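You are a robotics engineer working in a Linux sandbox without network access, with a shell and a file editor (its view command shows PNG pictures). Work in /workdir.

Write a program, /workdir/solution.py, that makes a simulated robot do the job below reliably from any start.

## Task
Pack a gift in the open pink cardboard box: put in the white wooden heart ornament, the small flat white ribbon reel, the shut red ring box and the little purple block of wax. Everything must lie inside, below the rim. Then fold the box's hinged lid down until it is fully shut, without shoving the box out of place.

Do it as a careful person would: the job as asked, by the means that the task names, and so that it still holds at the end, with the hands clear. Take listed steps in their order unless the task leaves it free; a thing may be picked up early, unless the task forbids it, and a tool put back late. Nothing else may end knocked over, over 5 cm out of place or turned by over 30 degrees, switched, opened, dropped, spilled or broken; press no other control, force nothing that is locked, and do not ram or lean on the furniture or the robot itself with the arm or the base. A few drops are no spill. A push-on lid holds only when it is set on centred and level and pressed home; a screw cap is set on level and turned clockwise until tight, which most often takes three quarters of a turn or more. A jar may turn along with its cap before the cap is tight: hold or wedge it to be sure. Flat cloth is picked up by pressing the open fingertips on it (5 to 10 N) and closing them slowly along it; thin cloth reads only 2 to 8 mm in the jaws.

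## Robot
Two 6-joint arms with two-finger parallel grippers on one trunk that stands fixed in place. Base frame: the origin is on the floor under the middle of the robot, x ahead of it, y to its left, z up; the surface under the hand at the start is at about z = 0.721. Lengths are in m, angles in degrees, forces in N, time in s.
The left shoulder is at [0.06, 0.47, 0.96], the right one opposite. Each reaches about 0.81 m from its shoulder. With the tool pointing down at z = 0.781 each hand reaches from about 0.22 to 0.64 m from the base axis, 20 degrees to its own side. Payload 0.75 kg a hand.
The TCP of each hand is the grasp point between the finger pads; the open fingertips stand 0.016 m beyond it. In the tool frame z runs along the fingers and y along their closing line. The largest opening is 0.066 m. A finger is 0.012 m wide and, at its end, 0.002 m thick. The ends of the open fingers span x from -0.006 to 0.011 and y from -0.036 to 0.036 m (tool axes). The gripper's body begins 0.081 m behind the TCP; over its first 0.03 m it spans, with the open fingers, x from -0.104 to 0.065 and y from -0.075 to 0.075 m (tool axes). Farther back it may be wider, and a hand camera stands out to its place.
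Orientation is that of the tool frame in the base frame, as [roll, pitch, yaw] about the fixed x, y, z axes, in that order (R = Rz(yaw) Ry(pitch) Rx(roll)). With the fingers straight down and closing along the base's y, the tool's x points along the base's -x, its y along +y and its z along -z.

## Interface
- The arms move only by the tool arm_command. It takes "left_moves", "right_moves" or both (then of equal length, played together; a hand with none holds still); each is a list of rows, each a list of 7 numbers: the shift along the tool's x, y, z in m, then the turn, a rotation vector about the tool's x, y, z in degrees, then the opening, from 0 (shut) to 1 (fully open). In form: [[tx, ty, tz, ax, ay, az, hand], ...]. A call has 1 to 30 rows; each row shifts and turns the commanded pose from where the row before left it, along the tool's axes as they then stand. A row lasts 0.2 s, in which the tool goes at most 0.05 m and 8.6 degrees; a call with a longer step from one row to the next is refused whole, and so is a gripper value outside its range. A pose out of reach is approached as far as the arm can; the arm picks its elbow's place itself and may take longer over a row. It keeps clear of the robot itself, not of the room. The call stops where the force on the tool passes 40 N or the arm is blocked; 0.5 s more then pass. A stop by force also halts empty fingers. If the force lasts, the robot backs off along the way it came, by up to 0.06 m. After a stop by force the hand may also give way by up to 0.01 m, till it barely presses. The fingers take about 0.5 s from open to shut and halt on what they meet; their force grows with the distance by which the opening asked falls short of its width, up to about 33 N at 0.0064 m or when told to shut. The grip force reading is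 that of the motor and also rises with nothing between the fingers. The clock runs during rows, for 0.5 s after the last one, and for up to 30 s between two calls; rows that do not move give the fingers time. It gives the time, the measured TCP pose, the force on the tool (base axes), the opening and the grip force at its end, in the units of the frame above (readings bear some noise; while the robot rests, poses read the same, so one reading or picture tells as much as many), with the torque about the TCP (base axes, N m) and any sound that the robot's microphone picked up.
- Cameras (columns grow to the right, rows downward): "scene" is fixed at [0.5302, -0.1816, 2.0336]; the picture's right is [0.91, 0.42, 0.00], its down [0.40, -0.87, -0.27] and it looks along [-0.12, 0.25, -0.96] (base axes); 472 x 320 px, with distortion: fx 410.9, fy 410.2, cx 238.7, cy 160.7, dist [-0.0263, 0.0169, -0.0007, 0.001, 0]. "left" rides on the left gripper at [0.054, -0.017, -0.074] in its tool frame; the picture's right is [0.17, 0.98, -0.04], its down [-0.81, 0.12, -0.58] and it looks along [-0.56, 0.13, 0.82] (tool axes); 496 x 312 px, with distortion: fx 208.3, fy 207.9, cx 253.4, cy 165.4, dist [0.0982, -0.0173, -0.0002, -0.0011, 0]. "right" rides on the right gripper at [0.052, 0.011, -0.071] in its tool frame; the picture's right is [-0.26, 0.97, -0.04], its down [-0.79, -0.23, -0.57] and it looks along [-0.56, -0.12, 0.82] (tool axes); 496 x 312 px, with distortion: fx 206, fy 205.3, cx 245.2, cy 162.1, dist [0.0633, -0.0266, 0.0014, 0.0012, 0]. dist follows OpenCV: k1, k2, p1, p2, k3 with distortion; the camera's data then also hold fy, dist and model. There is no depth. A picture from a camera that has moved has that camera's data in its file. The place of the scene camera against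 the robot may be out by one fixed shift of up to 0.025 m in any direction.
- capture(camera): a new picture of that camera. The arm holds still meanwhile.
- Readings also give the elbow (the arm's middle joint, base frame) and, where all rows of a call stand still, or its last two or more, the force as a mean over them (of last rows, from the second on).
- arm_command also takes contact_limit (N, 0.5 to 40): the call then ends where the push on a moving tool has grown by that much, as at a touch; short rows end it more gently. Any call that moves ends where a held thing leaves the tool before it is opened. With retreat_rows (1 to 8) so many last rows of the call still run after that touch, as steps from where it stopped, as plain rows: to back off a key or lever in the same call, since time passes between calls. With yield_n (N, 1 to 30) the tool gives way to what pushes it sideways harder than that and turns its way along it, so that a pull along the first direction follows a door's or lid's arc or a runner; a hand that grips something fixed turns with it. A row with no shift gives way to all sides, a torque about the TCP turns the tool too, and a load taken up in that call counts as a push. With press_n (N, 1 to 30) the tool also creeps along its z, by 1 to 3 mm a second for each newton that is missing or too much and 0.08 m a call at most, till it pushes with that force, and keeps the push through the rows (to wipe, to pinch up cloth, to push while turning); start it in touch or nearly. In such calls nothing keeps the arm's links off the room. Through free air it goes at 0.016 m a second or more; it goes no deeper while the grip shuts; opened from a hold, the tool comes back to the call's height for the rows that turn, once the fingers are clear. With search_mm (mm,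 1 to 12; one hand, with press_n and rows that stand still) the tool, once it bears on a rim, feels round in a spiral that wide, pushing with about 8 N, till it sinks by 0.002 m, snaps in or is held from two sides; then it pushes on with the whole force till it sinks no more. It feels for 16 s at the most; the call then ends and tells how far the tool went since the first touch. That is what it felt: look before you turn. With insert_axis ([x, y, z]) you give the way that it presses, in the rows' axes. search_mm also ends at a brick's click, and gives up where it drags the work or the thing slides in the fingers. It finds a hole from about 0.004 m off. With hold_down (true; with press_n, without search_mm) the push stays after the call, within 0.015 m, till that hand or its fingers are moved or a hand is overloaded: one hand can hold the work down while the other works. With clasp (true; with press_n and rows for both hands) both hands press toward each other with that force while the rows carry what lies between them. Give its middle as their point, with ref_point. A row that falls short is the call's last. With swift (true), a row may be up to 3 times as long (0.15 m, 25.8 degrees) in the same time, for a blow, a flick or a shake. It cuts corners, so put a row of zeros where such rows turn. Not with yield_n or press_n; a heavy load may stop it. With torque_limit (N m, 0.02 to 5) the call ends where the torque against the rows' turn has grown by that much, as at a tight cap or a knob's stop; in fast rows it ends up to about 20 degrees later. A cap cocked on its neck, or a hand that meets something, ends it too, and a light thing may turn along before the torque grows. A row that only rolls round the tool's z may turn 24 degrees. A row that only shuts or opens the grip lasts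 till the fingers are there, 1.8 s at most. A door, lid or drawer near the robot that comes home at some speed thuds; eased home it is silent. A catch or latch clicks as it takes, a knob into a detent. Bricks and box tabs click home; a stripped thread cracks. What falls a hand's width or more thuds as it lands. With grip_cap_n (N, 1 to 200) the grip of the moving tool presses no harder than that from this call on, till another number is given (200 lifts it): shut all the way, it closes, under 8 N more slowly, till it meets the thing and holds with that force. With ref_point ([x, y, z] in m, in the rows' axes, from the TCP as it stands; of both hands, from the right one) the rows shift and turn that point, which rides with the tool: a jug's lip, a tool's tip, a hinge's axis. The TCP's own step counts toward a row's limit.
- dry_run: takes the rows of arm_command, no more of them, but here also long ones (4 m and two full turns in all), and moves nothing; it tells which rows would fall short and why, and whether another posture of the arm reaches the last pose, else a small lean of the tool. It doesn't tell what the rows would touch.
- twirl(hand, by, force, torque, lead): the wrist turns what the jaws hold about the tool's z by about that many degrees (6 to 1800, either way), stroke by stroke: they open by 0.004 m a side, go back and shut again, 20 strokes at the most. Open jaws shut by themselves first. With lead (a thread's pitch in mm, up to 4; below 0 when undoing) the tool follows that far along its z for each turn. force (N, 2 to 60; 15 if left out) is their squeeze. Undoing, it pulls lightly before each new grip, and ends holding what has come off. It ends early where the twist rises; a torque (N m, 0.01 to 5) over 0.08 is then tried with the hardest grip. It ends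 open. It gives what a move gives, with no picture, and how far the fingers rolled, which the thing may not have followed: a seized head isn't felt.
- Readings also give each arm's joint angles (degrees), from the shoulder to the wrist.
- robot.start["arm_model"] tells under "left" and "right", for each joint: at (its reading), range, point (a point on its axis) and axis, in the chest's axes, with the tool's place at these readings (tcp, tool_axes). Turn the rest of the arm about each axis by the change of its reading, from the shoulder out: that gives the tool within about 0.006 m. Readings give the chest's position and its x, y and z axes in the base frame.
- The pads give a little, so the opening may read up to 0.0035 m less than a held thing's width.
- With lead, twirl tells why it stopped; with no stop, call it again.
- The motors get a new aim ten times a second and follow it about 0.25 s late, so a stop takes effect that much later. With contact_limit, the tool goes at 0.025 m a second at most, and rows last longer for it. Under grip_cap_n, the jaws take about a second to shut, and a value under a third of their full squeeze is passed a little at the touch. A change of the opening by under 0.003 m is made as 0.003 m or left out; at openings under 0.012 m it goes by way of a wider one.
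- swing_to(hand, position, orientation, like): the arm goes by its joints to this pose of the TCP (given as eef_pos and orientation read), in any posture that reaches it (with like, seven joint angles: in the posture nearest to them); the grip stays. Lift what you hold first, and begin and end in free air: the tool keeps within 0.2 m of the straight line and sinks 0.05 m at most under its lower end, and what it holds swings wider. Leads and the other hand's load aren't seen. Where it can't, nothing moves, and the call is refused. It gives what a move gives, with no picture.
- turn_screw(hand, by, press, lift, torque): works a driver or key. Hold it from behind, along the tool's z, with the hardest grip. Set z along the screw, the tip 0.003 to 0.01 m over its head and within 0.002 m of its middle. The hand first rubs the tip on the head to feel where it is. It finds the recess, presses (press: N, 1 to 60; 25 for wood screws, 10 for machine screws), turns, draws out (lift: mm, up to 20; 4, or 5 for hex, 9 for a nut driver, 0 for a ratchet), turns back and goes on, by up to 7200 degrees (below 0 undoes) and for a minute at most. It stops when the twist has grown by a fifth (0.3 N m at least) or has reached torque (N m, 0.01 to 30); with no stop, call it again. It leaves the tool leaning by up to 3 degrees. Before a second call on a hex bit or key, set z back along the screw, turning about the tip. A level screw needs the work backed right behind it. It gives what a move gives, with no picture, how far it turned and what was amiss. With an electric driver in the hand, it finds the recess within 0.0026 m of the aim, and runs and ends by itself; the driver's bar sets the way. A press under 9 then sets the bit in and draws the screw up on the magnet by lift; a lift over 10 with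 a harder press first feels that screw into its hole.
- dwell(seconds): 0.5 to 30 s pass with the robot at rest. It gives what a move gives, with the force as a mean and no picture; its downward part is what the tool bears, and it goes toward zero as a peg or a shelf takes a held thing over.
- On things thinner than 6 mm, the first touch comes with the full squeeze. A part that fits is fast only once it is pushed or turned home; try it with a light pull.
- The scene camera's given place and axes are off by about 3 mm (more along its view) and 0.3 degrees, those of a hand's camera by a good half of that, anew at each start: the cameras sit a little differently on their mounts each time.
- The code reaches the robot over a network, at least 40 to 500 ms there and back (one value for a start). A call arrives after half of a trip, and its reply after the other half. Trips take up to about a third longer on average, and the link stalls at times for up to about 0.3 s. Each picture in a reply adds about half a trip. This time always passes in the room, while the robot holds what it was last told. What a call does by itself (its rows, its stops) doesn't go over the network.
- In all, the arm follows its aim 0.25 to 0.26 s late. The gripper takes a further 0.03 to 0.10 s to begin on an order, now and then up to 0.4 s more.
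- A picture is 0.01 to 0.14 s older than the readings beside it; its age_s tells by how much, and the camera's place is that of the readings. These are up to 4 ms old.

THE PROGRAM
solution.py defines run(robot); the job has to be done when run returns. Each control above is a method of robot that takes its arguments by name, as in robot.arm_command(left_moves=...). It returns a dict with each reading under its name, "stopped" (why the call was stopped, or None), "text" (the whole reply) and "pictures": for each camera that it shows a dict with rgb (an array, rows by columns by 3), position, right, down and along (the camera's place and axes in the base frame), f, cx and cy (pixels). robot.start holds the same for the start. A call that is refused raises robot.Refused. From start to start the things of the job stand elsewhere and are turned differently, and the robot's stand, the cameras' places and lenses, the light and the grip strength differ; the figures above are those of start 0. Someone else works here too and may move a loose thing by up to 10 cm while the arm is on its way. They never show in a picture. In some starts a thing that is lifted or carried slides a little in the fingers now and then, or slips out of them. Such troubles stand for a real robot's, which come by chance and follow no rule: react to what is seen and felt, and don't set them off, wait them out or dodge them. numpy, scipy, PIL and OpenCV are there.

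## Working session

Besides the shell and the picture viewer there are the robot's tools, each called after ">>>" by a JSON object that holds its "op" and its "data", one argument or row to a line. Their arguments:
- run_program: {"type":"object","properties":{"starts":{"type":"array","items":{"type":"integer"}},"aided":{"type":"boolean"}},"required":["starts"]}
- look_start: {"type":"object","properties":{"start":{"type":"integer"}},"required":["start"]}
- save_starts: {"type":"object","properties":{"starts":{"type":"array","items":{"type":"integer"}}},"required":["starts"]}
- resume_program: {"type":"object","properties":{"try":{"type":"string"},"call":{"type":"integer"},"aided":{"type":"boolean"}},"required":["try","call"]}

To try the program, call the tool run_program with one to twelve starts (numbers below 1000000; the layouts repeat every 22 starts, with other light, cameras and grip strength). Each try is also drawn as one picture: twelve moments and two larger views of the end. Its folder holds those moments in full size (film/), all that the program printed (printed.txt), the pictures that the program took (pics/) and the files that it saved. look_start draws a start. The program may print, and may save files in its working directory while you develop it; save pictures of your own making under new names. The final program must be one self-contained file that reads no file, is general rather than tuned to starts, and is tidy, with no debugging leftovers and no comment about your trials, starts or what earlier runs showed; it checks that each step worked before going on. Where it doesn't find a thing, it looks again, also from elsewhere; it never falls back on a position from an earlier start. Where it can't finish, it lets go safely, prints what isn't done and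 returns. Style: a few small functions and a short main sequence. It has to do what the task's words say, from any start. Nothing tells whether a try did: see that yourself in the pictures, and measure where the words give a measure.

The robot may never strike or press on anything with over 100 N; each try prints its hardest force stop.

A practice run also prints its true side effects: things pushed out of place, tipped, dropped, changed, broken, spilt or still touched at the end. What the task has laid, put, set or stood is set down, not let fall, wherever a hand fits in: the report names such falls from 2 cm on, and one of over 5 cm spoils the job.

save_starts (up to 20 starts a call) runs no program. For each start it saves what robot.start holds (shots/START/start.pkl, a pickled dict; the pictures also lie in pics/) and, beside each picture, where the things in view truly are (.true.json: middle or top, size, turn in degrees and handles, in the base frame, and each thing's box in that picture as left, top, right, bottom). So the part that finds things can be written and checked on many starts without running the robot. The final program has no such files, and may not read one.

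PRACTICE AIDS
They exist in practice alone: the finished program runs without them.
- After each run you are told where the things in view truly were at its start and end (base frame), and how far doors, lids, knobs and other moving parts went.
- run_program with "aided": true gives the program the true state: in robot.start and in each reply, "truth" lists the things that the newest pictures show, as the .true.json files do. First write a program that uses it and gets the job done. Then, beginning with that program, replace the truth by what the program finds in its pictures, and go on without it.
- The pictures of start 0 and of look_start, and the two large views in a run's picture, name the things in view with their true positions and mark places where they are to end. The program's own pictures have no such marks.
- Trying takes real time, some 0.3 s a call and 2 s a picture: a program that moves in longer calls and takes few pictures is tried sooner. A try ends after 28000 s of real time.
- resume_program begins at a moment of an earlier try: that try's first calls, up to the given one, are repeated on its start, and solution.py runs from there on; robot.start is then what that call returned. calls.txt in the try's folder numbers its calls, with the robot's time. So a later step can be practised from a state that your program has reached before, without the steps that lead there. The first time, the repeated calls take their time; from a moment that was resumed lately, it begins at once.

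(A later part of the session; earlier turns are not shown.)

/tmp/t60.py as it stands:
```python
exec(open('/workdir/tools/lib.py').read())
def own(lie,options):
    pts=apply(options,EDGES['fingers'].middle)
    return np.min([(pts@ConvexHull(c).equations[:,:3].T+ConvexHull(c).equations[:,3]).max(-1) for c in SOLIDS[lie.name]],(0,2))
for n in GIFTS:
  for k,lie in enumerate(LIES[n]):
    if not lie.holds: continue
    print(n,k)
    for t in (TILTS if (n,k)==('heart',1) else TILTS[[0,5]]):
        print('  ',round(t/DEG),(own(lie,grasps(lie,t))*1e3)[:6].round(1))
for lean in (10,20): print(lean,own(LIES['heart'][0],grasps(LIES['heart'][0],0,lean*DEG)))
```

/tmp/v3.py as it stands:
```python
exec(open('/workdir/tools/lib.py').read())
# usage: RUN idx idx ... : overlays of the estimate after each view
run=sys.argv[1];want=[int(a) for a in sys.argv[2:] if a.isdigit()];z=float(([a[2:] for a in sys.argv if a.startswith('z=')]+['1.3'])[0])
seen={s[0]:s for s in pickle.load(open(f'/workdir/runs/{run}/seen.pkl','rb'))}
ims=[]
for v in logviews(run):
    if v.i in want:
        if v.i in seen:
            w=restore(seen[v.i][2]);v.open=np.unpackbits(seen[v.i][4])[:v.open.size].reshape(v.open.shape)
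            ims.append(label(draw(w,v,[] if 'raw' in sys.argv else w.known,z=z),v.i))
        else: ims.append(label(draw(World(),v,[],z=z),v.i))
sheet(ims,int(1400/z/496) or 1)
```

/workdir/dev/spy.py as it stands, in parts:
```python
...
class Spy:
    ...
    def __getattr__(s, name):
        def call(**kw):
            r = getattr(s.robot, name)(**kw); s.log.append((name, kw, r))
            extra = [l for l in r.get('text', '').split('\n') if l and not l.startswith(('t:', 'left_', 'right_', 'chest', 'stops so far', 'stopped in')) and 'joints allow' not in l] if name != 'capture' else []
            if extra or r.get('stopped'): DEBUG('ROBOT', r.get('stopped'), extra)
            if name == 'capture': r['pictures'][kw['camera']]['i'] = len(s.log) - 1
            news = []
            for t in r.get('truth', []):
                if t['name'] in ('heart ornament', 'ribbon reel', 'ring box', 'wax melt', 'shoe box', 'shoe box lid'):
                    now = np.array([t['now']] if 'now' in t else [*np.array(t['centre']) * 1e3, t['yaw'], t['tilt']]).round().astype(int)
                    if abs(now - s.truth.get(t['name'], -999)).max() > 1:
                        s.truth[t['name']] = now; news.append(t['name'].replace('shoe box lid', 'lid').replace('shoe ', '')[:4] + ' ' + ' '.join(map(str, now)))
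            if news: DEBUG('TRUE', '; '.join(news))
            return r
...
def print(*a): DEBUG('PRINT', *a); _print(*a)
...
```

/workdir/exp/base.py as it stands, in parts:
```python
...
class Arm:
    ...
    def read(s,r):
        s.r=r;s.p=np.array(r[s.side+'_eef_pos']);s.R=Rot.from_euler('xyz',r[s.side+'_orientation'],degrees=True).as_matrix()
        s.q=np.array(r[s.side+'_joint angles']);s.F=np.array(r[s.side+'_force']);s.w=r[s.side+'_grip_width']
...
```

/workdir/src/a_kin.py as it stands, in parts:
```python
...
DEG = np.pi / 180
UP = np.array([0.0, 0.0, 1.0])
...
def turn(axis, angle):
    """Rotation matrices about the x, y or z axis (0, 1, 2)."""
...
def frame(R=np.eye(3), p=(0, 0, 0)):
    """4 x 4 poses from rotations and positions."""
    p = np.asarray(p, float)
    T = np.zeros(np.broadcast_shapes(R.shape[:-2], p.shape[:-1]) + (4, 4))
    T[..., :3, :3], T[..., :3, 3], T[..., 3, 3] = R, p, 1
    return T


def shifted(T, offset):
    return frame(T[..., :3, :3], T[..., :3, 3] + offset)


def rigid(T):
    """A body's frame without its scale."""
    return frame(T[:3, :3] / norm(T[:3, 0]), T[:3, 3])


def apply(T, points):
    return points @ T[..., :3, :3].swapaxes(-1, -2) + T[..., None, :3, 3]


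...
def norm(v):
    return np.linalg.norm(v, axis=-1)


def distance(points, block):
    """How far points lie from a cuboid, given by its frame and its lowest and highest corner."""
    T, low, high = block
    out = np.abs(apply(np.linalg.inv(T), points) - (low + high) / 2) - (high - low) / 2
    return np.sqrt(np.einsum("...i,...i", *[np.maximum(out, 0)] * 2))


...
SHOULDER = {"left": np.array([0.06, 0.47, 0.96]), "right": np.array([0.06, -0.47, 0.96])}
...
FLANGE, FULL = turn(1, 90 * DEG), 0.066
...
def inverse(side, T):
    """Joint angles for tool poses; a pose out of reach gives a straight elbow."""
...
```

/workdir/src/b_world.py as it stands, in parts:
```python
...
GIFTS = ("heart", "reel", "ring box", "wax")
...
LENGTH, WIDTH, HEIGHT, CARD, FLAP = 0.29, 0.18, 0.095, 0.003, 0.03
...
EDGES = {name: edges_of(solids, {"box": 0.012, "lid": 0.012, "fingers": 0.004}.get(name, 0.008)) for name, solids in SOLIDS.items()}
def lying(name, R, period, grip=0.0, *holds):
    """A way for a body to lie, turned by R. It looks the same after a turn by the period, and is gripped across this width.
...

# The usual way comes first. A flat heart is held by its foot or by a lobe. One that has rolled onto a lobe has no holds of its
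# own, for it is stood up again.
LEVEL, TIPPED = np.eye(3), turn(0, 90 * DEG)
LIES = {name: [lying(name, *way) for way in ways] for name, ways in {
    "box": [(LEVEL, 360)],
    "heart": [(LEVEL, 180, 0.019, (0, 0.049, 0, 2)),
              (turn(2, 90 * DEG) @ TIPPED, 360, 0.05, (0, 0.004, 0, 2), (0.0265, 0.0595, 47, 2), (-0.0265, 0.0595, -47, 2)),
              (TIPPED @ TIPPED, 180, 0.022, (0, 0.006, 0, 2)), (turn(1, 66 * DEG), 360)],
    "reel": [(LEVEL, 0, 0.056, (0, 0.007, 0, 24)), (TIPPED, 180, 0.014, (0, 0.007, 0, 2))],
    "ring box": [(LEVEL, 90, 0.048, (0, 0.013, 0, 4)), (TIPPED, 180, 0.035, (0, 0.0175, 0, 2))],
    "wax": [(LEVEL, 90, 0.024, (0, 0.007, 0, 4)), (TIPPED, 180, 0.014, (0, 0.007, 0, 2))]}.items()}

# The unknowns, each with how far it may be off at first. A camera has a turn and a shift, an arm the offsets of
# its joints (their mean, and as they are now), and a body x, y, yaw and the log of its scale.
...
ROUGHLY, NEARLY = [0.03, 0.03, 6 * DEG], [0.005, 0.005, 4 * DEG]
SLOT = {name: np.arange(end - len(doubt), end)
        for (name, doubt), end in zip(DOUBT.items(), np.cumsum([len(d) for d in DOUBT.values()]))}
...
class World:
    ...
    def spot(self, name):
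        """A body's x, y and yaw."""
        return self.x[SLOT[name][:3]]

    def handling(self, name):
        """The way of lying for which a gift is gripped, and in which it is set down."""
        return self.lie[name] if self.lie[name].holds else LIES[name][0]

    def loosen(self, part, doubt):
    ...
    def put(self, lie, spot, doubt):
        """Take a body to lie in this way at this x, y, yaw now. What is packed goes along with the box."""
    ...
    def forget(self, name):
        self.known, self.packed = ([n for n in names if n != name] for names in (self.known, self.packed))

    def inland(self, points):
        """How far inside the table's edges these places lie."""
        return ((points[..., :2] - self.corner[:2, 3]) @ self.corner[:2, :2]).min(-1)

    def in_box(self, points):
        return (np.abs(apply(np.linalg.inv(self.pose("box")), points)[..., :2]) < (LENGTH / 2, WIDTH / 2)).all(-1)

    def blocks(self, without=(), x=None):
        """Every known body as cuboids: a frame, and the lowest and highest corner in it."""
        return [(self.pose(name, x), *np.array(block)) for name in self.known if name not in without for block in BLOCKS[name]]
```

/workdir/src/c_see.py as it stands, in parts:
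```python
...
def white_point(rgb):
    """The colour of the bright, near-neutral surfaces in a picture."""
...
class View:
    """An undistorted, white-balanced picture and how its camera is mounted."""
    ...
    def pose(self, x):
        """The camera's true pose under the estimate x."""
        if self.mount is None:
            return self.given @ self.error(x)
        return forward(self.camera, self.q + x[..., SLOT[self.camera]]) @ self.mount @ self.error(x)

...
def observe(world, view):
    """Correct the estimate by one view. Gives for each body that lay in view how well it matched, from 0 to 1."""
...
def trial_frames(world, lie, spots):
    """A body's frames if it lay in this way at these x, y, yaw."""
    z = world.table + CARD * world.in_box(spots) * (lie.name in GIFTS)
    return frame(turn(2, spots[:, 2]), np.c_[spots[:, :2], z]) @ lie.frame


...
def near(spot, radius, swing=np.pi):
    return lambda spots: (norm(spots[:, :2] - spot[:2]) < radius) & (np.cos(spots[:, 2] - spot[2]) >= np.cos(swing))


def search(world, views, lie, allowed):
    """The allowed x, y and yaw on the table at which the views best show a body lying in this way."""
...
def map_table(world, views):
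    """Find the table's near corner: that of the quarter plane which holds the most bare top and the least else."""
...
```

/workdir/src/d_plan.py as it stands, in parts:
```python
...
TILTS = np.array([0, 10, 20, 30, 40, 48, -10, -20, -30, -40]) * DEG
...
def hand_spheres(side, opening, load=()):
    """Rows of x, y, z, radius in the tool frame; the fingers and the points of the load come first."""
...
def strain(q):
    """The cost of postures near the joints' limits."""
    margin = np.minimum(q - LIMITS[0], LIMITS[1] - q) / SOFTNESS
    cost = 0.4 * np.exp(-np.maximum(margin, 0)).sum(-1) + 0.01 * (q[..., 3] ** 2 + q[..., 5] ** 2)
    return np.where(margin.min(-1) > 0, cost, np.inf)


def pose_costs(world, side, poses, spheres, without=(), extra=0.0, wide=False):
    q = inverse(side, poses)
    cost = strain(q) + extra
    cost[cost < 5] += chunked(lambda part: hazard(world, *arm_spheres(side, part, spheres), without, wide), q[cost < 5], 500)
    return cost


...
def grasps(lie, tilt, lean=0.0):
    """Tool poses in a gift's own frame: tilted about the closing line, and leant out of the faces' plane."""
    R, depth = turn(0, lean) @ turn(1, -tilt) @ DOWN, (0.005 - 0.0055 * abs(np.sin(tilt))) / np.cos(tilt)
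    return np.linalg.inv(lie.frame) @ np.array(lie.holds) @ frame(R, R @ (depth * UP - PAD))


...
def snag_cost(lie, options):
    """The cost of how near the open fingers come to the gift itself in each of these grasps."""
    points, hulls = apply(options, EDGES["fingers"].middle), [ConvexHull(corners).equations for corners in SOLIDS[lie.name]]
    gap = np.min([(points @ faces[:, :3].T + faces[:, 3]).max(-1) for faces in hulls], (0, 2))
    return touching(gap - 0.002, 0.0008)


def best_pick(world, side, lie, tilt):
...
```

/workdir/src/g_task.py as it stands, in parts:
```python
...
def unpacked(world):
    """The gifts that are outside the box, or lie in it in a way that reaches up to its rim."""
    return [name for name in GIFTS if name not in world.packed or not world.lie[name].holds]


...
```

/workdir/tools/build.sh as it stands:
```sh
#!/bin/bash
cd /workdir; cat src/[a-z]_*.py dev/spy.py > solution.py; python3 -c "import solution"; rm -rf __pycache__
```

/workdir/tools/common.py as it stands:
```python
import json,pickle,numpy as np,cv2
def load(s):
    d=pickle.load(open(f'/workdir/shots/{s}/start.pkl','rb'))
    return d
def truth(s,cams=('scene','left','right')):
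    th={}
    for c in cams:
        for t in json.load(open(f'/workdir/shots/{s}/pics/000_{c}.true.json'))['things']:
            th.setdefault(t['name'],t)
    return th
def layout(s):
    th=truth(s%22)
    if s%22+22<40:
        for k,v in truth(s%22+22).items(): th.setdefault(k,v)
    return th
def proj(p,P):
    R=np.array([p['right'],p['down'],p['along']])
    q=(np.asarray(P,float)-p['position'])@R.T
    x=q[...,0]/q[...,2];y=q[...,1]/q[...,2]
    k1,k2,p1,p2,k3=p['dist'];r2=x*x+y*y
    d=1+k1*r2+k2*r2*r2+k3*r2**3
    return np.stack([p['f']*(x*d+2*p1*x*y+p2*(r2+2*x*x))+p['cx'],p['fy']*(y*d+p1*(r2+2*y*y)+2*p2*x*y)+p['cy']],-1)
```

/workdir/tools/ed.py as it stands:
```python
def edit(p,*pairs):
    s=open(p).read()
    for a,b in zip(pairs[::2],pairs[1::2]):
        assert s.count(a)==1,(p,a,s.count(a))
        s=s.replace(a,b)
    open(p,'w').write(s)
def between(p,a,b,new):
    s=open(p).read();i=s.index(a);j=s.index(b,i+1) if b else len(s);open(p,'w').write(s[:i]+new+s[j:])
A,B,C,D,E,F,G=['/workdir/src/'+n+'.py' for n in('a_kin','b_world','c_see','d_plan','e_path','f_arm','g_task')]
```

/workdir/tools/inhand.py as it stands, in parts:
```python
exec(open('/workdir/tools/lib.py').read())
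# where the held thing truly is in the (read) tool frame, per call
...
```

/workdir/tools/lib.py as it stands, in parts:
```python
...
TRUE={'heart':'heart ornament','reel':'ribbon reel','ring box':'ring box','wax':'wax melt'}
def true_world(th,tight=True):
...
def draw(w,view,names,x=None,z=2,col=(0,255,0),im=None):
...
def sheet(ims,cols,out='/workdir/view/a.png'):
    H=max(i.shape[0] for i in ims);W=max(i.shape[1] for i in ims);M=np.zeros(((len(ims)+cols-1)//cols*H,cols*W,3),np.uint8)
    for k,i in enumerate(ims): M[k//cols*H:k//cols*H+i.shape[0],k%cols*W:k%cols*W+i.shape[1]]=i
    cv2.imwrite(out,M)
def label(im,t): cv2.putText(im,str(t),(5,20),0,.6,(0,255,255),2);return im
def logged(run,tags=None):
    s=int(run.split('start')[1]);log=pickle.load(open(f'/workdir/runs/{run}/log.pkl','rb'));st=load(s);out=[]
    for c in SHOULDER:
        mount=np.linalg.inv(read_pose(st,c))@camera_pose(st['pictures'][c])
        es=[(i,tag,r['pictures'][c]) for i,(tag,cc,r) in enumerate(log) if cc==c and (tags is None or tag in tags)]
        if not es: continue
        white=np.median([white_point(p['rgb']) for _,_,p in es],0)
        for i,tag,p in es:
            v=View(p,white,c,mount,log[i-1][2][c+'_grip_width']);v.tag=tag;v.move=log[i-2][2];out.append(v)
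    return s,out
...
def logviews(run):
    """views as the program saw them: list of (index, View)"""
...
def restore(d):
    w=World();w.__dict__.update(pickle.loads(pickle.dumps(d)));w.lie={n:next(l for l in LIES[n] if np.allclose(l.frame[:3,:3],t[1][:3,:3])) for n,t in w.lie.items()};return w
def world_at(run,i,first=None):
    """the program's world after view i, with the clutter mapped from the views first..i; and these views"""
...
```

```bash
cd /workdir && export OMP_NUM_THREADS=1; cat > /tmp/t61.py <<'E'
exec(open('/workdir/tools/lib.py').read())
if len(sys.argv)>2: exec(open(sys.argv[2]).read())
K=int(sys.argv[1]);rng=np.random.default_rng(1);out=[];bad=[]
for s in range(22):
    w=true_world(layout(s));p=load(s)['pictures']['scene'];v=View(p,white_point(p['rgb']),'scene');map_table(w,[v])
    h=w.spot('heart').copy();lie=LIES['heart'][K];ok=0;n=0
    while n<12:
        sp=np.r_[h[:2]+rng.normal(size=2)*0.06,rng.uniform(0,2*np.pi)]
        w.forget('heart');pts=apply(trial_frames(w,lie,sp[None])[0],EDGES['heart'].middle)
        if w.inland(sp)<0.015 or w.in_box(pts).any() or min(distance(pts,b).min() for b in w.blocks())<0.002: continue
        w.put(lie,sp,NEARLY);n+=1
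        c=np.inf
        for side in sorted(SHOULDER,key=lambda k:norm((SHOULDER[k]-sp)[:2])):
            for t in TILTS:
                if c>1: c=min(c,best_pick(w,side,w.handling('heart'),t)[0].cost)
        ok+=c<4
        if c>=4: bad.append((s,sp,min(norm((SHOULDER[k]-sp)[:2]) for k in SHOULDER),min(distance(pts,b).min() for b in w.blocks(['heart']))))
    out.append(ok)
print(sys.argv[1:],out,sum(out)/264);print([(s,round(r,2),round(d,3)) for s,sp,r,d in bad][:60])
E
python3 /tmp/t61.py 1 > /tmp/o1 2>&1 & python3 /tmp/t61.py 3 >/tmp/o2 2>&1; wait; sed 's/np.float64//g; s/np.int64//g; s/[()]//g' /tmp/o1 /tmp/o2
```

```text
['1'] [0, 0, 0, 0, 0, 0, 0, 0, 0, 0, 0, 0, 0, 0, 0, 0, 0, 0, 0, 0, 0, 0] 0.0
[0, 0.51, 0.008, 0, 0.51, 0.036, 0, 0.47, 0.039, 0, 0.52, 0.044, 0, 0.5, 0.023, 0, 0.5, 0.073, 0, 0.51, 0.032, 0, 0.47, 0.037, 0, 0.5, 0.03, 0, 0.47, 0.091, 0, 0.53, 0.054, 0, 0.49, 0.027, 1, 0.61, 0.022, 1, 0.65, 0.014, 1, 0.73, 0.013, 1, 0.74, 0.04, 1, 0.74, 0.014, 1, 0.68, 0.002, 1, 0.57, 0.009, 1, 0.73, 0.049, 1, 0.76, 0.069, 1, 0.74, 0.038, 1, 0.77, 0.023, 1, 0.58, 0.005, 2, 0.56, 0.046, 2, 0.59, 0.011, 2, 0.66, 0.081, 2, 0.62, 0.056, 2, 0.66, 0.024, 2, 0.65, 0.028, 2, 0.57, 0.023, 2, 0.71, 0.156, 2, 0.62, 0.05, 2, 0.7, 0.078, 2, 0.64, 0.061, 2, 0.65, 0.034, 3, 0.3, 0.113, 3, 0.29, 0.074, 3, 0.44, 0.033, 3, 0.45, 0.025, 3, 0.3, 0.109, 3, 0.52, 0.054, 3, 0.35, 0.051, 3, 0.33, 0.036, 3, 0.38, 0.04, 3, 0.31, 0.042, 3, 0.34, 0.084, 3, 0.39, 0.004, 4, 0.52, 0.006, 4, 0.53, 0.027, 4, 0.57, 0.023, 4, 0.67, 0.095, 4, 0.64, 0.041, 4, 0.6, 0.059, 4, 0.61, 0.078, 4, 0.68, 0.108, 4, 0.61, 0.089, 4, 0.56, 0.048, 4, 0.58, 0.016, 4, 0.63, 0.073]
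['3'] [0, 0, 0, 0, 0, 0, 0, 0, 0, 0, 0, 0, 0, 0, 0, 0, 0, 0, 0, 0, 0, 0] 0.0
[0, 0.55, 0.034, 0, 0.51, 0.026, 0, 0.51, 0.073, 0, 0.47, 0.046, 0, 0.52, 0.047, 0, 0.5, 0.054, 0, 0.5, 0.089, 0, 0.51, 0.038, 0, 0.47, 0.05, 0, 0.5, 0.034, 0, 0.51, 0.006, 0, 0.47, 0.09, 1, 0.69, 0.006, 1, 0.74, 0.046, 1, 0.67, 0.012, 1, 0.61, 0.016, 1, 0.65, 0.051, 1, 0.73, 0.029, 1, 0.74, 0.071, 1, 0.74, 0.033, 1, 0.57, 0.032, 1, 0.73, 0.063, 1, 0.76, 0.09, 1, 0.67, 0.005, 2, 0.61, 0.022, 2, 0.69, 0.089, 2, 0.73, 0.064, 2, 0.56, 0.043, 2, 0.59, 0.046, 2, 0.66, 0.094, 2, 0.62, 0.058, 2, 0.6, 0.015, 2, 0.64, 0.006, 2, 0.66, 0.058, 2, 0.65, 0.043, 2, 0.57, 0.025, 3, 0.39, 0.113, 3, 0.32, 0.059, 3, 0.42, 0.008, 3, 0.34, 0.064, 3, 0.36, 0.035, 3, 0.3, 0.134, 3, 0.29, 0.108, 3, 0.44, 0.044, 3, 0.45, 0.022, 3, 0.3, 0.131, 3, 0.39, 0.016, 3, 0.52, 0.048, 4, 0.67, 0.125, 4, 0.5, 0.076, 4, 0.59, 0.067, 4, 0.64, 0.073, 4, 0.59, 0.012, 4, 0.61, 0.065, 4, 0.67, 0.122, 4, 0.62, 0.052, 4, 0.69, 0.101, 4, 0.63, 0.11, 4, 0.52, 0.013, 4, 0.53, 0.038]
```

```bash
cd /workdir && export OMP_NUM_THREADS=1; sed -i "s/map_table(w,\[v\])/map_table(w,[v]);w.room=np.broadcast_to(1.,w.room.shape)/; s/print(\[(s,round(r,2),round(d,3)) for s,sp,r,d in bad\]\[:60\])/print(' '.join(f'{s}:{r:.2f}\/{d*1e3:.0f}' for s,sp,r,d in bad[:50]))/" /tmp/t61.py; python3 /tmp/t61.py 1 > /tmp/o1 2>&1 & python3 /tmp/t61.py 3 >/tmp/o2 2>&1; wait; cat /tmp/o1 /tmp/o2
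```

```text
['1'] [np.int64(12), np.int64(6), np.int64(11), np.int64(12), np.int64(12), np.int64(12), np.int64(6), np.int64(12), np.int64(12), np.int64(12), np.int64(12), np.int64(12), np.int64(12), np.int64(12), np.int64(12), np.int64(12), np.int64(9), np.int64(12), np.int64(12), np.int64(12), np.int64(12), np.int64(12)] 0.9393939393939394
1:0.73/13 1:0.74/40 1:0.68/2 1:0.73/49 1:0.76/69 1:0.77/23 2:0.66/24 6:0.74/66 6:0.73/58 6:0.68/39 6:0.78/115 6:0.82/173 6:0.66/37 16:0.68/46 16:0.68/107 16:0.72/54
['3'] [np.int64(12), np.int64(5), np.int64(5), np.int64(11), np.int64(9), np.int64(12), np.int64(4), np.int64(12), np.int64(12), np.int64(10), np.int64(12), np.int64(7), np.int64(9), np.int64(12), np.int64(12), np.int64(12), np.int64(5), np.int64(12), np.int64(11), np.int64(12), np.int64(12), np.int64(11)] 0.8295454545454546
1:0.69/6 1:0.73/29 1:0.74/71 1:0.74/33 1:0.73/63 1:0.76/90 1:0.67/5 2:0.69/89 2:0.66/94 2:0.62/58 2:0.60/15 2:0.64/6 2:0.66/58 2:0.65/43 3:0.29/108 4:0.59/12 4:0.67/122 4:0.69/101 6:0.66/26 6:0.68/78 6:0.73/27 6:0.74/121 6:0.74/117 6:0.66/26 6:0.89/171 6:0.69/53 9:0.60/111 9:0.56/150 11:0.66/62 11:0.62/12 11:0.64/33 11:0.69/18 11:0.61/50 12:0.49/73 12:0.56/22 12:0.50/50 16:0.58/86 16:0.65/175 16:0.74/40 16:0.69/129 16:0.56/138 16:0.69/144 16:0.59/136 18:0.57/29 21:0.46/5
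```

```bash
cd /workdir && export OMP_NUM_THREADS=1; cat > /tmp/t62.py <<'E'
exec(open('/workdir/tools/lib.py').read())
run='026_start82'
seen={s[0]:s for s in pickle.load(open(f'/workdir/runs/{run}/seen.pkl','rb'))}
w0,vs=world_at(run,280,(242,280))
w=restore(seen[min(k for k in seen if k>280)][1]);w.room,w.litter,w.corner=w0.room,w0.litter,w0.corner
print(w.known,w.packed,w.spot('heart'),w.stuck)
lie=w.handling('heart')
for free in (0,1):
    if free: w.room=np.broadcast_to(1.,w.room.shape)
    for side in SHOULDER: print(side,np.array([best_pick(w,side,lie,t)[0].cost for t in TILTS]))
for t in TILTS[2:6]:
    o=grasps(lie,t);P=rigid(w.pose('heart'))@o
    print(round(t/DEG),strain(inverse('right',P)),pose_costs(w,'right',P,hand_spheres('right',FULL),['heart']),snag_cost(lie,o))
for v in vs: v.slopes={}
pickle.dump([(v.i,v.__dict__) for v in vs],open('/tmp/onreel.pkl','wb'))
sheet([label(draw(w,v,['heart'],x=restore(seen[v.i][2]).x*(np.arange(len(w.x))<SLOT['box'][0])+w.x*(np.arange(len(w.x))>=SLOT['box'][0]),z=.9),v.i) for v in vs if v.camera!='left'][:9],3)
E
python3 /tmp/t62.py
```

```text
['box', 'lid', 'wax', 'ring box', 'heart'] ['wax', 'ring box'] [ 0.57 -0.12  6.04] frozenset({'reel', 'heart'})
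left [inf inf inf inf inf inf inf inf inf inf]
right [inf inf inf inf inf inf inf inf inf inf]
left [inf inf inf inf inf inf inf inf inf inf]
right [inf inf inf inf inf inf inf inf inf inf]
20 [0.02  inf 0.06  inf  inf  inf] [42.37   inf  0.46   inf   inf   inf] [ 0.    0.01 25.91  0.   25.91  0.  ]
30 [0.03  inf 0.02  inf  inf  inf] [32.4    inf 22.16   inf   inf   inf] [ 0.    0.19 70.9   0.   70.9   0.  ]
40 [0.04  inf  inf  inf  inf  inf] [48.08   inf   inf   inf   inf   inf] [  0.    21.73 344.36   0.   344.36   0.  ]
48 [0.06  inf  inf  inf  inf  inf] [42.57   inf   inf   inf   inf   inf] [   0.     45.63 2596.16    0.   2596.16    0.  ]
```

View /workdir/view/a.png

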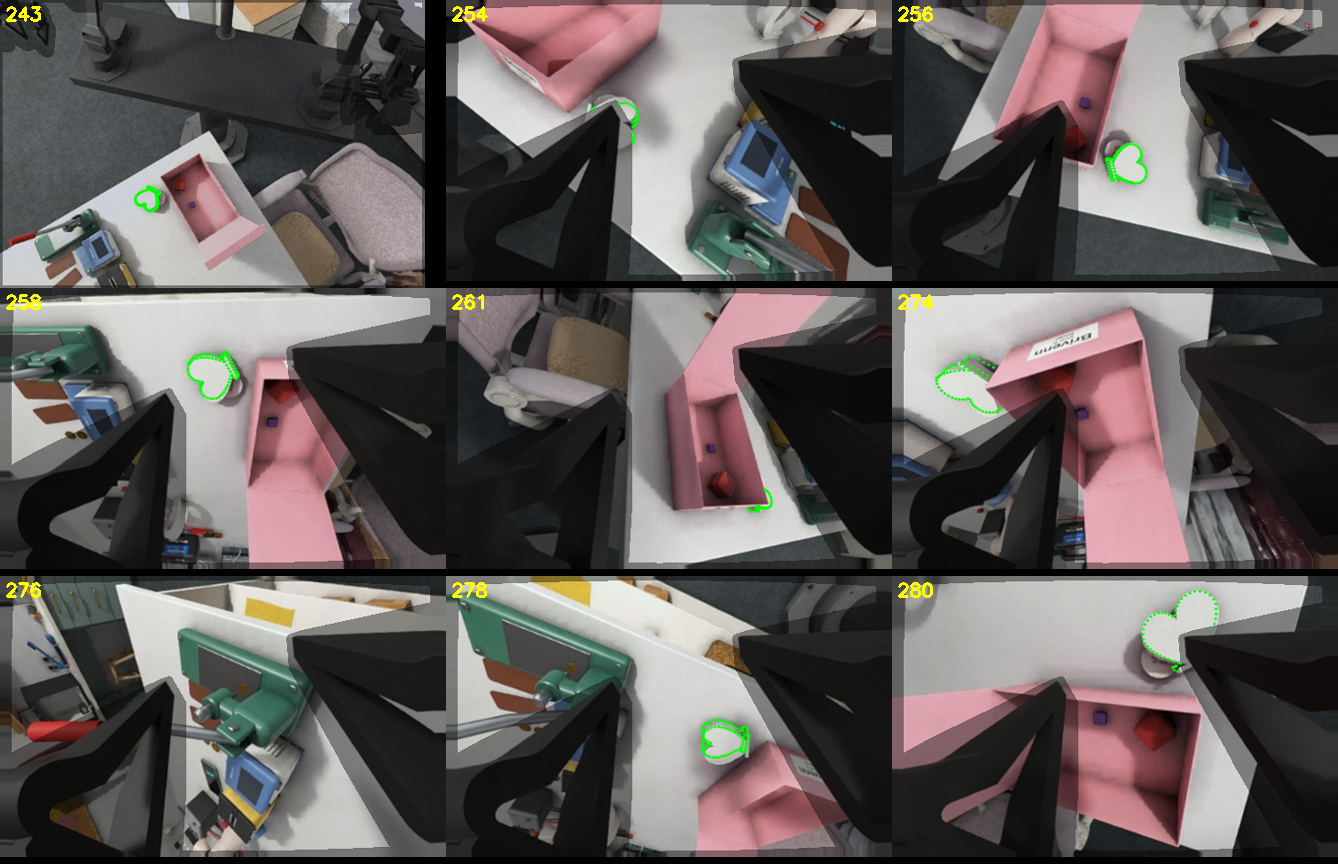

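```bash
cd /workdir && export OMP_NUM_THREADS=1; cat > /tmp/t63.py <<'E'
exec(open('/tmp/t60.py').read().split('for n in GIFTS')[0])
for hd in (47,54,60):
  for out in (0,4,6):
    for across in (0,2):
        a=hd*DEG;c=np.array([.0265,.0595])+out*1e-3*np.array([np.sin(a),np.cos(a)])+across*1e-3*np.array([-np.cos(a),np.sin(a)])
        lie=lying('heart',turn(2,90*DEG)@TIPPED,360,.05,(*c,hd,2))
        print(hd,out,across,(c*1e3).round(1),' '.join('%.1f/%.1f'%tuple(own(lie,grasps(lie,t))*1e3) for t in TILTS[[0,2,3,4,5,8]]))
print([round(l.height,3) for l in LIES['heart']])
E
python3 /tmp/t63.py
```

```text
47 0 0 [26.5 59.5] 4.4/5.3 0.6/7.3 -1.1/7.5 -2.6/7.7 -4.3/7.7 7.2/-0.3
47 0 2 [25.1 61. ] 4.5/5.3 0.7/6.2 -1.1/6.3 -2.6/6.5 -4.3/6.7 6.2/-0.2
47 4 0 [29.4 62.2] 7.6/7.7 2.7/7.8 0.6/7.8 -1.5/7.9 -2.8/7.9 7.8/1.3
47 4 2 [28.1 63.7] 6.2/6.4 2.7/7.2 0.6/7.3 -1.5/7.5 -2.7/7.7 7.2/1.4
47 6 0 [30.9 63.6] 7.7/7.8 4.6/7.9 2.4/7.9 0.3/7.9 -2.4/8.0 7.9/3.3
47 6 2 [29.5 65.1] 6.7/6.9 4.7/7.7 2.5/7.8 0.3/8.0 -2.4/8.2 7.7/3.4
54 0 0 [26.5 59.5] 5.1/5.3 2.8/6.3 0.6/6.4 -1.3/6.7 -2.5/7.0 6.3/1.5
54 0 2 [25.3 61.1] 3.2/3.5 1.8/4.4 1.0/4.6 -0.8/4.8 -2.4/5.1 4.4/1.2
54 4 0 [29.7 61.9] 6.2/6.6 4.4/7.5 3.3/7.6 0.3/7.5 -1.7/7.5 7.6/3.9
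54 4 2 [28.6 63.5] 4.6/5.0 2.7/5.8 1.7/6.0 0.3/6.3 -1.3/6.5 5.9/2.1
54 6 0 [31.4 63. ] 7.0/7.4 5.1/7.5 3.6/7.6 1.7/7.6 -0.6/7.6 7.6/4.0
54 6 2 [30.2 64.6] 5.3/5.5 3.3/6.6 2.4/6.7 1.2/7.0 -0.6/7.3 6.6/2.8
60 0 0 [26.5 59.5] 2.8/3.2 1.6/4.3 0.6/4.5 -0.1/4.8 -1.6/5.1 4.4/1.2
60 0 2 [25.5 61.2] 1.4/1.7 -0.3/2.5 -0.8/2.7 -2.0/3.0 -2.4/3.3 2.6/-0.5
60 4 0 [30.  61.5] 4.6/5.1 2.7/6.1 1.6/6.4 0.3/6.6 -0.6/6.9 6.2/1.9
60 4 2 [29.  63.2] 2.8/3.3 1.1/4.4 0.4/4.6 -0.9/4.8 -2.1/5.2 4.4/0.7
60 6 0 [31.7 62.5] 5.3/5.7 2.9/7.1 2.1/7.3 0.8/7.5 -0.6/7.9 7.1/2.4
60 6 2 [30.7 64.2] 3.8/4.2 2.0/5.3 0.6/5.5 -0.3/5.8 -1.6/6.1 5.3/1.2
[np.float64(0.083), np.float64(0.022), np.float64(0.083), np.float64(0.091)]
```

```bash
cd /workdir && export OMP_NUM_THREADS=1; cat > /tmp/e72.py <<'E'
exec(open('/workdir/tools/ed.py').read())
edit(B,'(0.0265, 0.0595, 47, 2), (-0.0265, 0.0595, -47, 2)','(0.03, 0.062, 53, 2), (-0.03, 0.062, -53, 2)',
'''# The usual way comes first. A flat heart is held by its foot or by a lobe. One that has rolled onto a lobe has no holds of its
# own, for it is stood up again.
''','''# The usual way comes first. A flat heart is held by its foot or by a lobe. One that has rolled onto a lobe, or lies on top of
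# another gift, has no holds of its own, for it is not set down like that.
''',
'''(0, 0.007, 0, 2))]}.items()}
''','''(0, 0.007, 0, 2))]}.items()}
LIES["heart"].append(LIES["heart"][1]._replace(frame=shifted(LIES["heart"][1].frame, 0.011 * UP), height=0.035, holds=[]))
''',
'''        return self.lie[name] if self.lie[name].holds else LIES[name][0]
''','''        return max((lie for lie in LIES[name] if lie.holds), key=lambda lie: lie.frame[2, :3] @ self.lie[name].frame[2, :3])
''')
edit(G,'''or not world.lie[name].holds]''','''or world.lie[name].height > HEIGHT - 2 * CARD]''')
E
python3 /tmp/e72.py; cat > /tmp/t64.py <<'E'
exec(open('/workdir/tools/lib.py').read())
import re
for run in sys.argv[1:]:
    notes=open(f'/workdir/runs/{run}/notes.txt').read()
    seen={s[0]:s for s in pickle.load(open(f'/workdir/runs/{run}/seen.pkl','rb'))}
    V=logviews(run);idx=sorted({int(i) for i in re.findall(r'\[(\d+)\] locate heart',notes)})[:7]
    for i in idx:
        tr=[m for m in re.findall(r'\[(\d+)\] TRUE.*?hear ([-\d ]+)',notes) if int(m[0])<=i]
        if tr and int(tr[-1][1].split()[-1])<30: continue
        first=max(v.i for v in V if v.camera=='scene' and v.i<i)
        vs=[v for v in V if first<=v.i<=i and v.i in seen]
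        d=seen[i][2];d['lie']={n:tuple(LIES[n][0]) for n in d['lie']};w=restore(d)
        for v in vs: observe(copy(w),v)
        for n in GIFTS: w.forget(n)
        map_table(w,vs)
        t=np.array(tr[-1][1].split(),float)/1e3 if tr else None
        f=[search(w,vs,l,near(t,.05) if tr else anywhere) for l in LIES['heart']]
        print(run,i,len(vs),tr[-1][1] if tr else '',[round(float(x.score),1) for x in f],(max(f,key=lambda x:x.score).spot*(1e3,1e3,1/DEG)).round(),flush=True)
        for v in vs: v.slopes={}
E
python3 /tmp/t64.py 025_start82 019_start3 > /tmp/o1 2>&1 & python3 /tmp/t64.py 020_start3 021_start14 017_start6 017_start9 >/tmp/o2 2>&1; wait; cat /tmp/o1 /tmp/o2 | cut -c1-200
```

```text
025_start82 32 8 625 -139 738 97 94 [-1.5, 6.5, -1.8, -1.2, 8.3] [ 622. -132.    5.]
025_start82 50 16 625 -139 738 97 94 [-2.1, 6.8, -4.6, -1.5, 9.0] [ 623. -130.    8.]
025_start82 83 9 608 -144 738 98 98 [-2.3, 4.4, -2.7, 0.2, 6.4] [ 612. -136.   10.]
025_start82 101 17 608 -144 738 98 98 [-7.1, 5.2, -7.3, -5.6, 6.7] [ 608. -135.    8.]
025_start82 134 9 620 -181 727 143 91 [-2.0, 12.8, -3.7, -3.3, 4.7] [ 620. -172.   54.]
025_start82 167 9 617 -188 727 143 91 [-1.6, 15.6, -3.5, -1.8, 5.4] [ 615. -178.   54.]
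025_start82 202 9 577 -204 727 164 91 [-2.4, 11.2, -2.9, -1.7, 1.2] [ 574. -194.   74.]
019_start3 52 9 482 -278 754 -170 180 [-1.6, -6.0, 5.5, -2.3, -4.8] [ 477. -276.   11.]
019_start3 70 17 482 -278 754 -170 180 [-3.1, -10.4, 14.9, -0.7, -9.3] [ 477. -275.   11.]
019_start3 185 9 482 -278 754 -170 180 [-1.3, -1.7, 9.5, 0.8, -1.2] [ 479. -276.   11.]
019_start3 203 17 482 -278 754 -170 180 [-1.7, -9.4, 12.9, -0.0, -7.2] [ 478. -276.   11.]
019_start3 235 9 482 -278 754 -170 180 [-1.1, -3.0, 10.1, -0.3, -3.3] [ 478. -275.   12.]
019_start3 253 17 482 -278 754 -170 180 [-4.7, -5.9, 8.4, -4.3, -6.7] [ 479. -276.   12.]
020_start3 31 8 482 -278 754 -170 180 [0.3, -2.0, 10.5, 0.9, -2.9] [ 482. -281.   10.]
020_start3 64 9 482 -276 754 -173 180 [-2.5, -5.6, 4.7, -0.7, -3.9] [ 481. -275.    7.]
020_start3 122 9 537 -225 752 -27 66 [0.4, -3.1, 0.9, 18.3, -3.0] [ 533. -223.  152.]
021_start14 103 9 576 -127 732 -9 91 [-4.6, 2.6, -4.7, -3.8, 1.1] [ 573. -134.  262.]
021_start14 210 9 576 -127 732 -9 91 [-1.3, 7.6, -1.8, -0.7, 5.1] [ 574. -133.  259.]
021_start14 269 4 421 229 749 -144 90 [-2.8, -1.7, -5.5, -1.9, 3.1] [424. 224. 126.]
021_start14 330 21 421 229 749 -144 90 [-9.8, 14.3, -4.1, -4.4, 38.9] [423. 223. 125.]
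021_start14 382 21 421 229 749 -144 90 [-14.5, 15.3, -8.8, -4.0, 34.6] [424. 221. 126.]
021_start14 434 21 421 229 749 -144 90 [-11.9, 18.2, -6.4, -3.3, 36.8] [424. 220. 125.]
Traceback (most recent call last):
  File "/tmp/t64.py", line 18, in <module>
    print(run,i,len(vs),tr[-1][1] if tr else '',[round(float(x.score),1) for x in f],(max(f,key=lambda x:x.score).spot*(1e3,1e3,1/DEG)).round(),flush=True)
                                                                                      ~~~~~~~~~~~~~~~~~~~~~~~~~~~~~~~~^~~~~~~~~~~~~~~~
TypeError: can't multiply sequence by non-int of type 'NoneType'
```

```bash
cd /workdir && export OMP_NUM_THREADS=1; python3 - <<'E'
p='dev/spy.py';s=open(p).read()
s=s.replace("        def call(**kw):\n","        def call(**kw):\n            assert len(s.log) < 520\n")
open(p,'w').write(s)
p='tools/lib.py';s=open(p).read()
s=s.replace("next(l for l in LIES[n] if np.allclose(l.frame[:3,:3],t[1][:3,:3]))","min(LIES[n],key=lambda l:abs(l.frame-t[1]).sum())")
open(p,'w').write(s)
E
bash tools/build.sh
```

```text
(no output)
```

>>> {"op": "resume_program", "data": {
  "try": "023_start82",
  "call": 47,
  "aided": true
}}

```text
start 82: the program ran to its end; ended at 1244 s after 401 calls; force stops 0; side effects: none; picture: runs/027_start82/film.png
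truly, at the start (base frame, m): heart ornament middle [0.639, -0.25, 0.758], turned -106.0 degrees; shoe box middle [0.531, 0.068, 0.765], turned -44.0 degrees; ribbon reel middle [0.617, -0.102, 0.724], turned -141.0 degrees; ring box middle [0.441, -0.133, 0.727], turned -73.0 degrees; wax melt middle [0.372, -0.044, 0.724], turned -70.0 degrees; shoe box lid middle [0.66, 0.201, 0.959], turned to 105.0 degrees (shut 0.0, open 105.0)
truly, at the end (base frame, m): shoe box middle [0.531, 0.07, 0.765], turned -44.0 degrees; shoe box lid middle [0.526, 0.065, 0.814], turned to -0.0 degrees (shut 0.0, open 105.0)
truly, parts that move: shoe box lid turns from 0 (shut) to 105 (open) degrees: 105 at the start, -0 to 105 on the way, -0 at the end; ring box lid turns from 0 (shut) to 105 (open) degrees: -0 at the start, -0 to 0.1 on the way, -0 at the end; label printer lid turns from 0 (shut) to 105 (open) degrees: -0 at the start, -0 to -0 on the way, -0 at the end; punch lever turns from 0 (shut) to 35 (open) degrees: -0 at the start, -0 to -0 on the way, -0 at the end; punch ram slides from 0 (shut) to 16 (open) mm: -0 at the start, -0 to -0 on the way, -0 at the end; counting money box lid turns from 0 (shut) to 105 (open) degrees: -0 at the start, -0 to -0 on the way, -0 at the end; left armrest turns from 0 (shut) to 90 (open) degrees: -0 at the start, -0 to -0 on the way, -0 at the end; label printer power button slides from 0 (shut) to 3 (open) mm: -0 at the start, -0 to -0 on the way, -0 at the end
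Trouble: not packed: heart, reel
Trouble: the heart is not where it was
Trouble: the fingers missed the heart
```

```bash
cd /workdir && export OMP_NUM_THREADS=1; python3 tools/brief.py 027; grep -nE "locate (heart|reel)|plan|grip|PRINT|TRUE (hear|ribb)" runs/027_start82/notes.txt | head -50 | cut -c1-150
```

```text
027_start82 ring/r10(0.2,0.5) ring/l30(0.3,0.2) wax/r20(0.2,0.4) wax/l30(0.3,0.0) 
    [150] !!Trouble: not packed: heart, reel hear/r30(0.5,0.8) 
    [194] !!Trouble: the heart is not where it was hear/r30(0.5,0.8) 
    [248] !!Trouble: the fingers missed the heart hear/r30(0.2,0.9) reel/r40(0.2,0.7) reel/l30(0.3,0.2) g105 >104.8 g105 >105.6 Sl[116.55__7._] T88 T61 T3 g1.5 >3.6 g1.5 >4.3 Sr[15.3_0._] T1... <390 ['click']>.. g0 >-0.2 g0 >-0.0 calls 398
1:[1] TRUE hear 625 -139 738 97 94; box 531 68 765 -44 0; ribb 617 -102 724 -141 0; ring 441 -133 727 -73 0; wax  372 -44 724 -70 0; lid 105
41:[32] locate reel [ 0.61 -0.09  0.15] [4.1, 2.7]
42:[32] locate heart [ 0.62 -0.13  0.08] [0.0, 2.2, 0.6, 0.7, 5.4]
43:[32] plan ring box right 0.207 0.45 10
47:[40] at grip [ 0.16 -0.54  0.55]
48:[41] grip ring box 0.0472 22.8
64:[55] plan ring box left 0.3 0.157 30
69:[64] at grip [0.05 0.83 0.01]
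70:[65] grip ring box 0.0472 22.9
94:[84] plan wax right 0.208 0.387 20
101:[95] at grip [-0.07  1.11 -0.05]
103:[96] grip wax 0.023 13.3
120:[110] plan wax left 0.255 0.0451 30
126:[121] at grip [ 0.62  0.07 -0.09]
127:[122] grip wax 0.023 13.4
158:[150] PRINT Trouble: not packed: heart, reel
180:[170] locate reel [ 0.71  0.24 -0.44] [0.2, 0.3]
181:[170] locate heart [ 0.62 -0.13  0.1 ] [0.1, 4.1, 0.3, 0.2, 5.6]
202:[188] locate reel [ 0.62 -0.1  -0.12] [4.3, 0.7]
203:[188] locate heart [ 0.62 -0.13  0.07] [0.9, 0.1, 0.3, 0.7, 7.5]
204:[188] plan heart right 0.521 0.827 30
209:[194] PRINT Trouble: the heart is not where it was
231:[216] locate reel [ 0.61 -0.08  0.84] [0.0, 1.6]
232:[216] locate heart [ 0.62 -0.13  0.18] [0.2, 5.5, 0.0, 1.3, 6.9]
253:[234] locate reel [ 0.62 -0.09 -0.27] [5.1, 0.6]
254:[234] locate heart [ 0.62 -0.13  0.15] [-0.3, -0.3, 0.4, 0.3, 8.1]
255:[234] plan heart right 0.514 0.772 30
259:[244] TRUE hear 625 -139 738 99 85
260:[245] TRUE hear 627 -138 738 99 85; ribb 619 -100 724 -140 0
261:[246] at grip [ 0.64 -0.21  0.66]
262:[247] TRUE hear 646 -145 735 111 88; ribb 627 -93 724 -139 0
263:[247] grip heart 0 16.7
264:[248] PRINT Trouble: the fingers missed the heart
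287:[268] locate reel [ 0.63 -0.08  0.12] [9.4, 3.5]
288:[268] locate heart [ 0.64 -0.14  0.36] [0.3, 2.9, 0.2, 1.7, 6.9]
289:[268] plan heart right 0.186 0.895 30
293:[279] at grip [ 0.02  0.16 -0.53]
294:[280] TRUE hear 647 -144 738 111 81
295:[280] grip heart 0.0503 22.9
296:[281] TRUE hear 644 -143 866 115 81
298:[283] TRUE hear 515 88 868 149 86
301:[286] TRUE hear 516 87 859 150 86
302:[287] TRUE hear 518 89 753 150 86
303:[288] TRUE hear 521 88 746 150 86
305:[289] TRUE hear 518 89 738 150 86
308:[290] TRUE hear 518 89 731 149 91
315:[297] plan reel right 0.236 0.705 40
320:[308] at grip [0.13 0.75 0.14]
321:[309] grip reel 0.0546 13.8
322:[310] TRUE ribb 628 -93 842 -135 0
```

```bash
cd /workdir && export OMP_NUM_THREADS=1; grep -E "^\[(19[0-4]|23[5-9]|24[0-4]|27[0-8])\] see" runs/027_start82/notes.txt | cut -c1-120; python3 /tmp/v3.py 027_start82 $(grep -E "^\[(19[3-4]|23[5-9]|24[0-4]|27[3-8])\] see" runs/027_start82/notes.txt | sed 's/^\[\([0-9]*\)\].*/\1/') z=1.3
```

```text
[191] see r hear:0.48 fing:0.72 lid 105.0
[194] see r hear:0.29 fing:0.85 lid 105.0
[237] see r hear:0.60 fing:0.77 lid 105.0
[240] see r reel:0.67 hear:0.32 fing:0.82 lid 105.0
[271] see r box:0.76 hear:0.67 lid 105.0
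[274] see r reel:0.77 hear:0.41 lid 105.0
```

View /workdir/view/a.png

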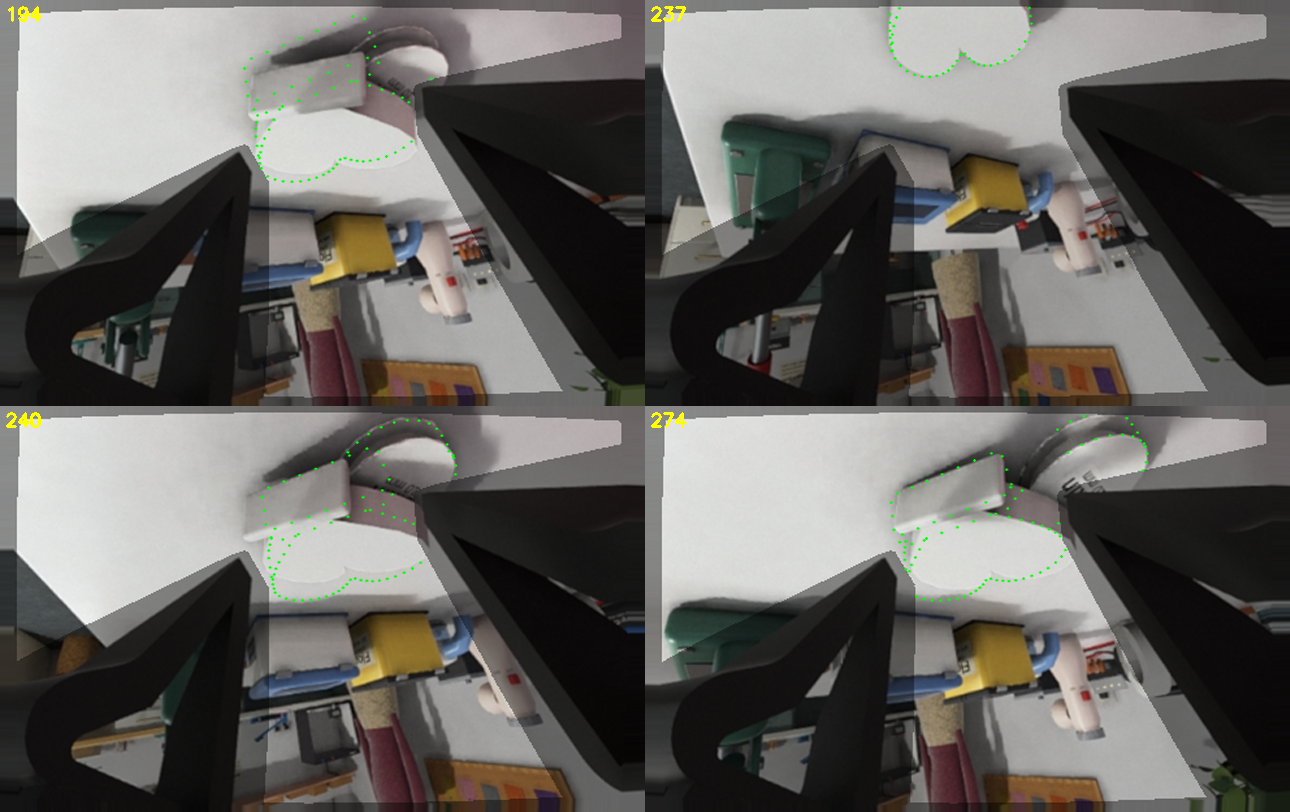

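```bash
cd /workdir && cat tools/final.sh; bash tools/final.sh; wc -l solution.py; awk 'length>130{print FILENAME":"NR": "length": "$0}' solution.py | cut -c1-190; grep -n -i "debug\|start [0-9]\|trial run\|pickle\|open(" solution.py; python3 -m pyflakes solution.py 2>&1 | head; python3 - <<'E'
import ast,re
s=open('solution.py').read();t=ast.parse(s)
names=[n.name for n in ast.walk(t) if isinstance(n,(ast.FunctionDef,ast.ClassDef))]+[x.id for n in t.body if isinstance(n,ast.Assign) for x in ast.walk(n.targets[0]) if isinstance(x,ast.Name)]
print('used once:',[n for n in names if len(re.findall(r'\b'+n+r'\b',s))<2])
for f in ast.walk(t):
    if isinstance(f,ast.FunctionDef):
        st={x.id for x in ast.walk(f) if isinstance(x,ast.Name) and isinstance(x.ctx,ast.Store)}|{a.arg for a in f.args.args}
        ld={x.id for x in ast.walk(f) if isinstance(x,ast.Name) and isinstance(x.ctx,ast.Load)}
        if st-ld-{'_','self'}: print(f.name,st-ld-{'_','self'})
print(sorted([(f.end_lineno-f.lineno+1,f.name) for f in ast.walk(t) if isinstance(f,ast.FunctionDef)])[-6:])
E
```

```text
#!/bin/bash
cd /workdir; cat src/[a-z]_*.py | grep -v '^ *DEBUG(' > solution.py; python3 -c "import solution"; rm -rf __pycache__; grep -c DEBUG solution.py; wc -l solution.py
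0
1626 solution.py
1626 solution.py
solution.py:190: 131:           "ring box": [rounded(SIZE["ring box"], 0.006, 0.004), rounded(np.array([0.046, 0.046, 0.0005]), 0.005, 0) + 0.0352 * UP],
solution.py:192: 132: EDGES = {name: edges_of(solids, {"box": 0.012, "lid": 0.012, "fingers": 0.004}.get(name, 0.008)) for name, solids in SOLIDS.items()}
solution.py:665: 132:     spots = grid(np.arange(0.18, 0.85, step[0]), np.arange(-0.65, 0.65, step[1]), np.arange(0, max(lie.period - DEG, DEG), step[2]))
solution.py:839: 136:             gap = np.minimum(gap, distance(centres, (world.pose(name), *np.array(block))) + slack(name, radii) * (name in world.packed))
solution.py:952: 134:     gap = np.array([np.min([distance(points, (p.spot, *np.array(block))) - radii for block in BLOCKS[name]], (0, 2)) for p in placed])
solution.py:1031: 134:         poses, risk = forward(side, q), hazard(world, *arm_spheres(side, q, spheres), world.packed, True) + np.minimum(strain(q), 100)
python3.13: No module named pyflakes
used once: ['run']
[(19, 'search'), (21, 'best_stop'), (22, 'pick'), (22, 'place'), (28, 'route'), (29, 'survey')]
```

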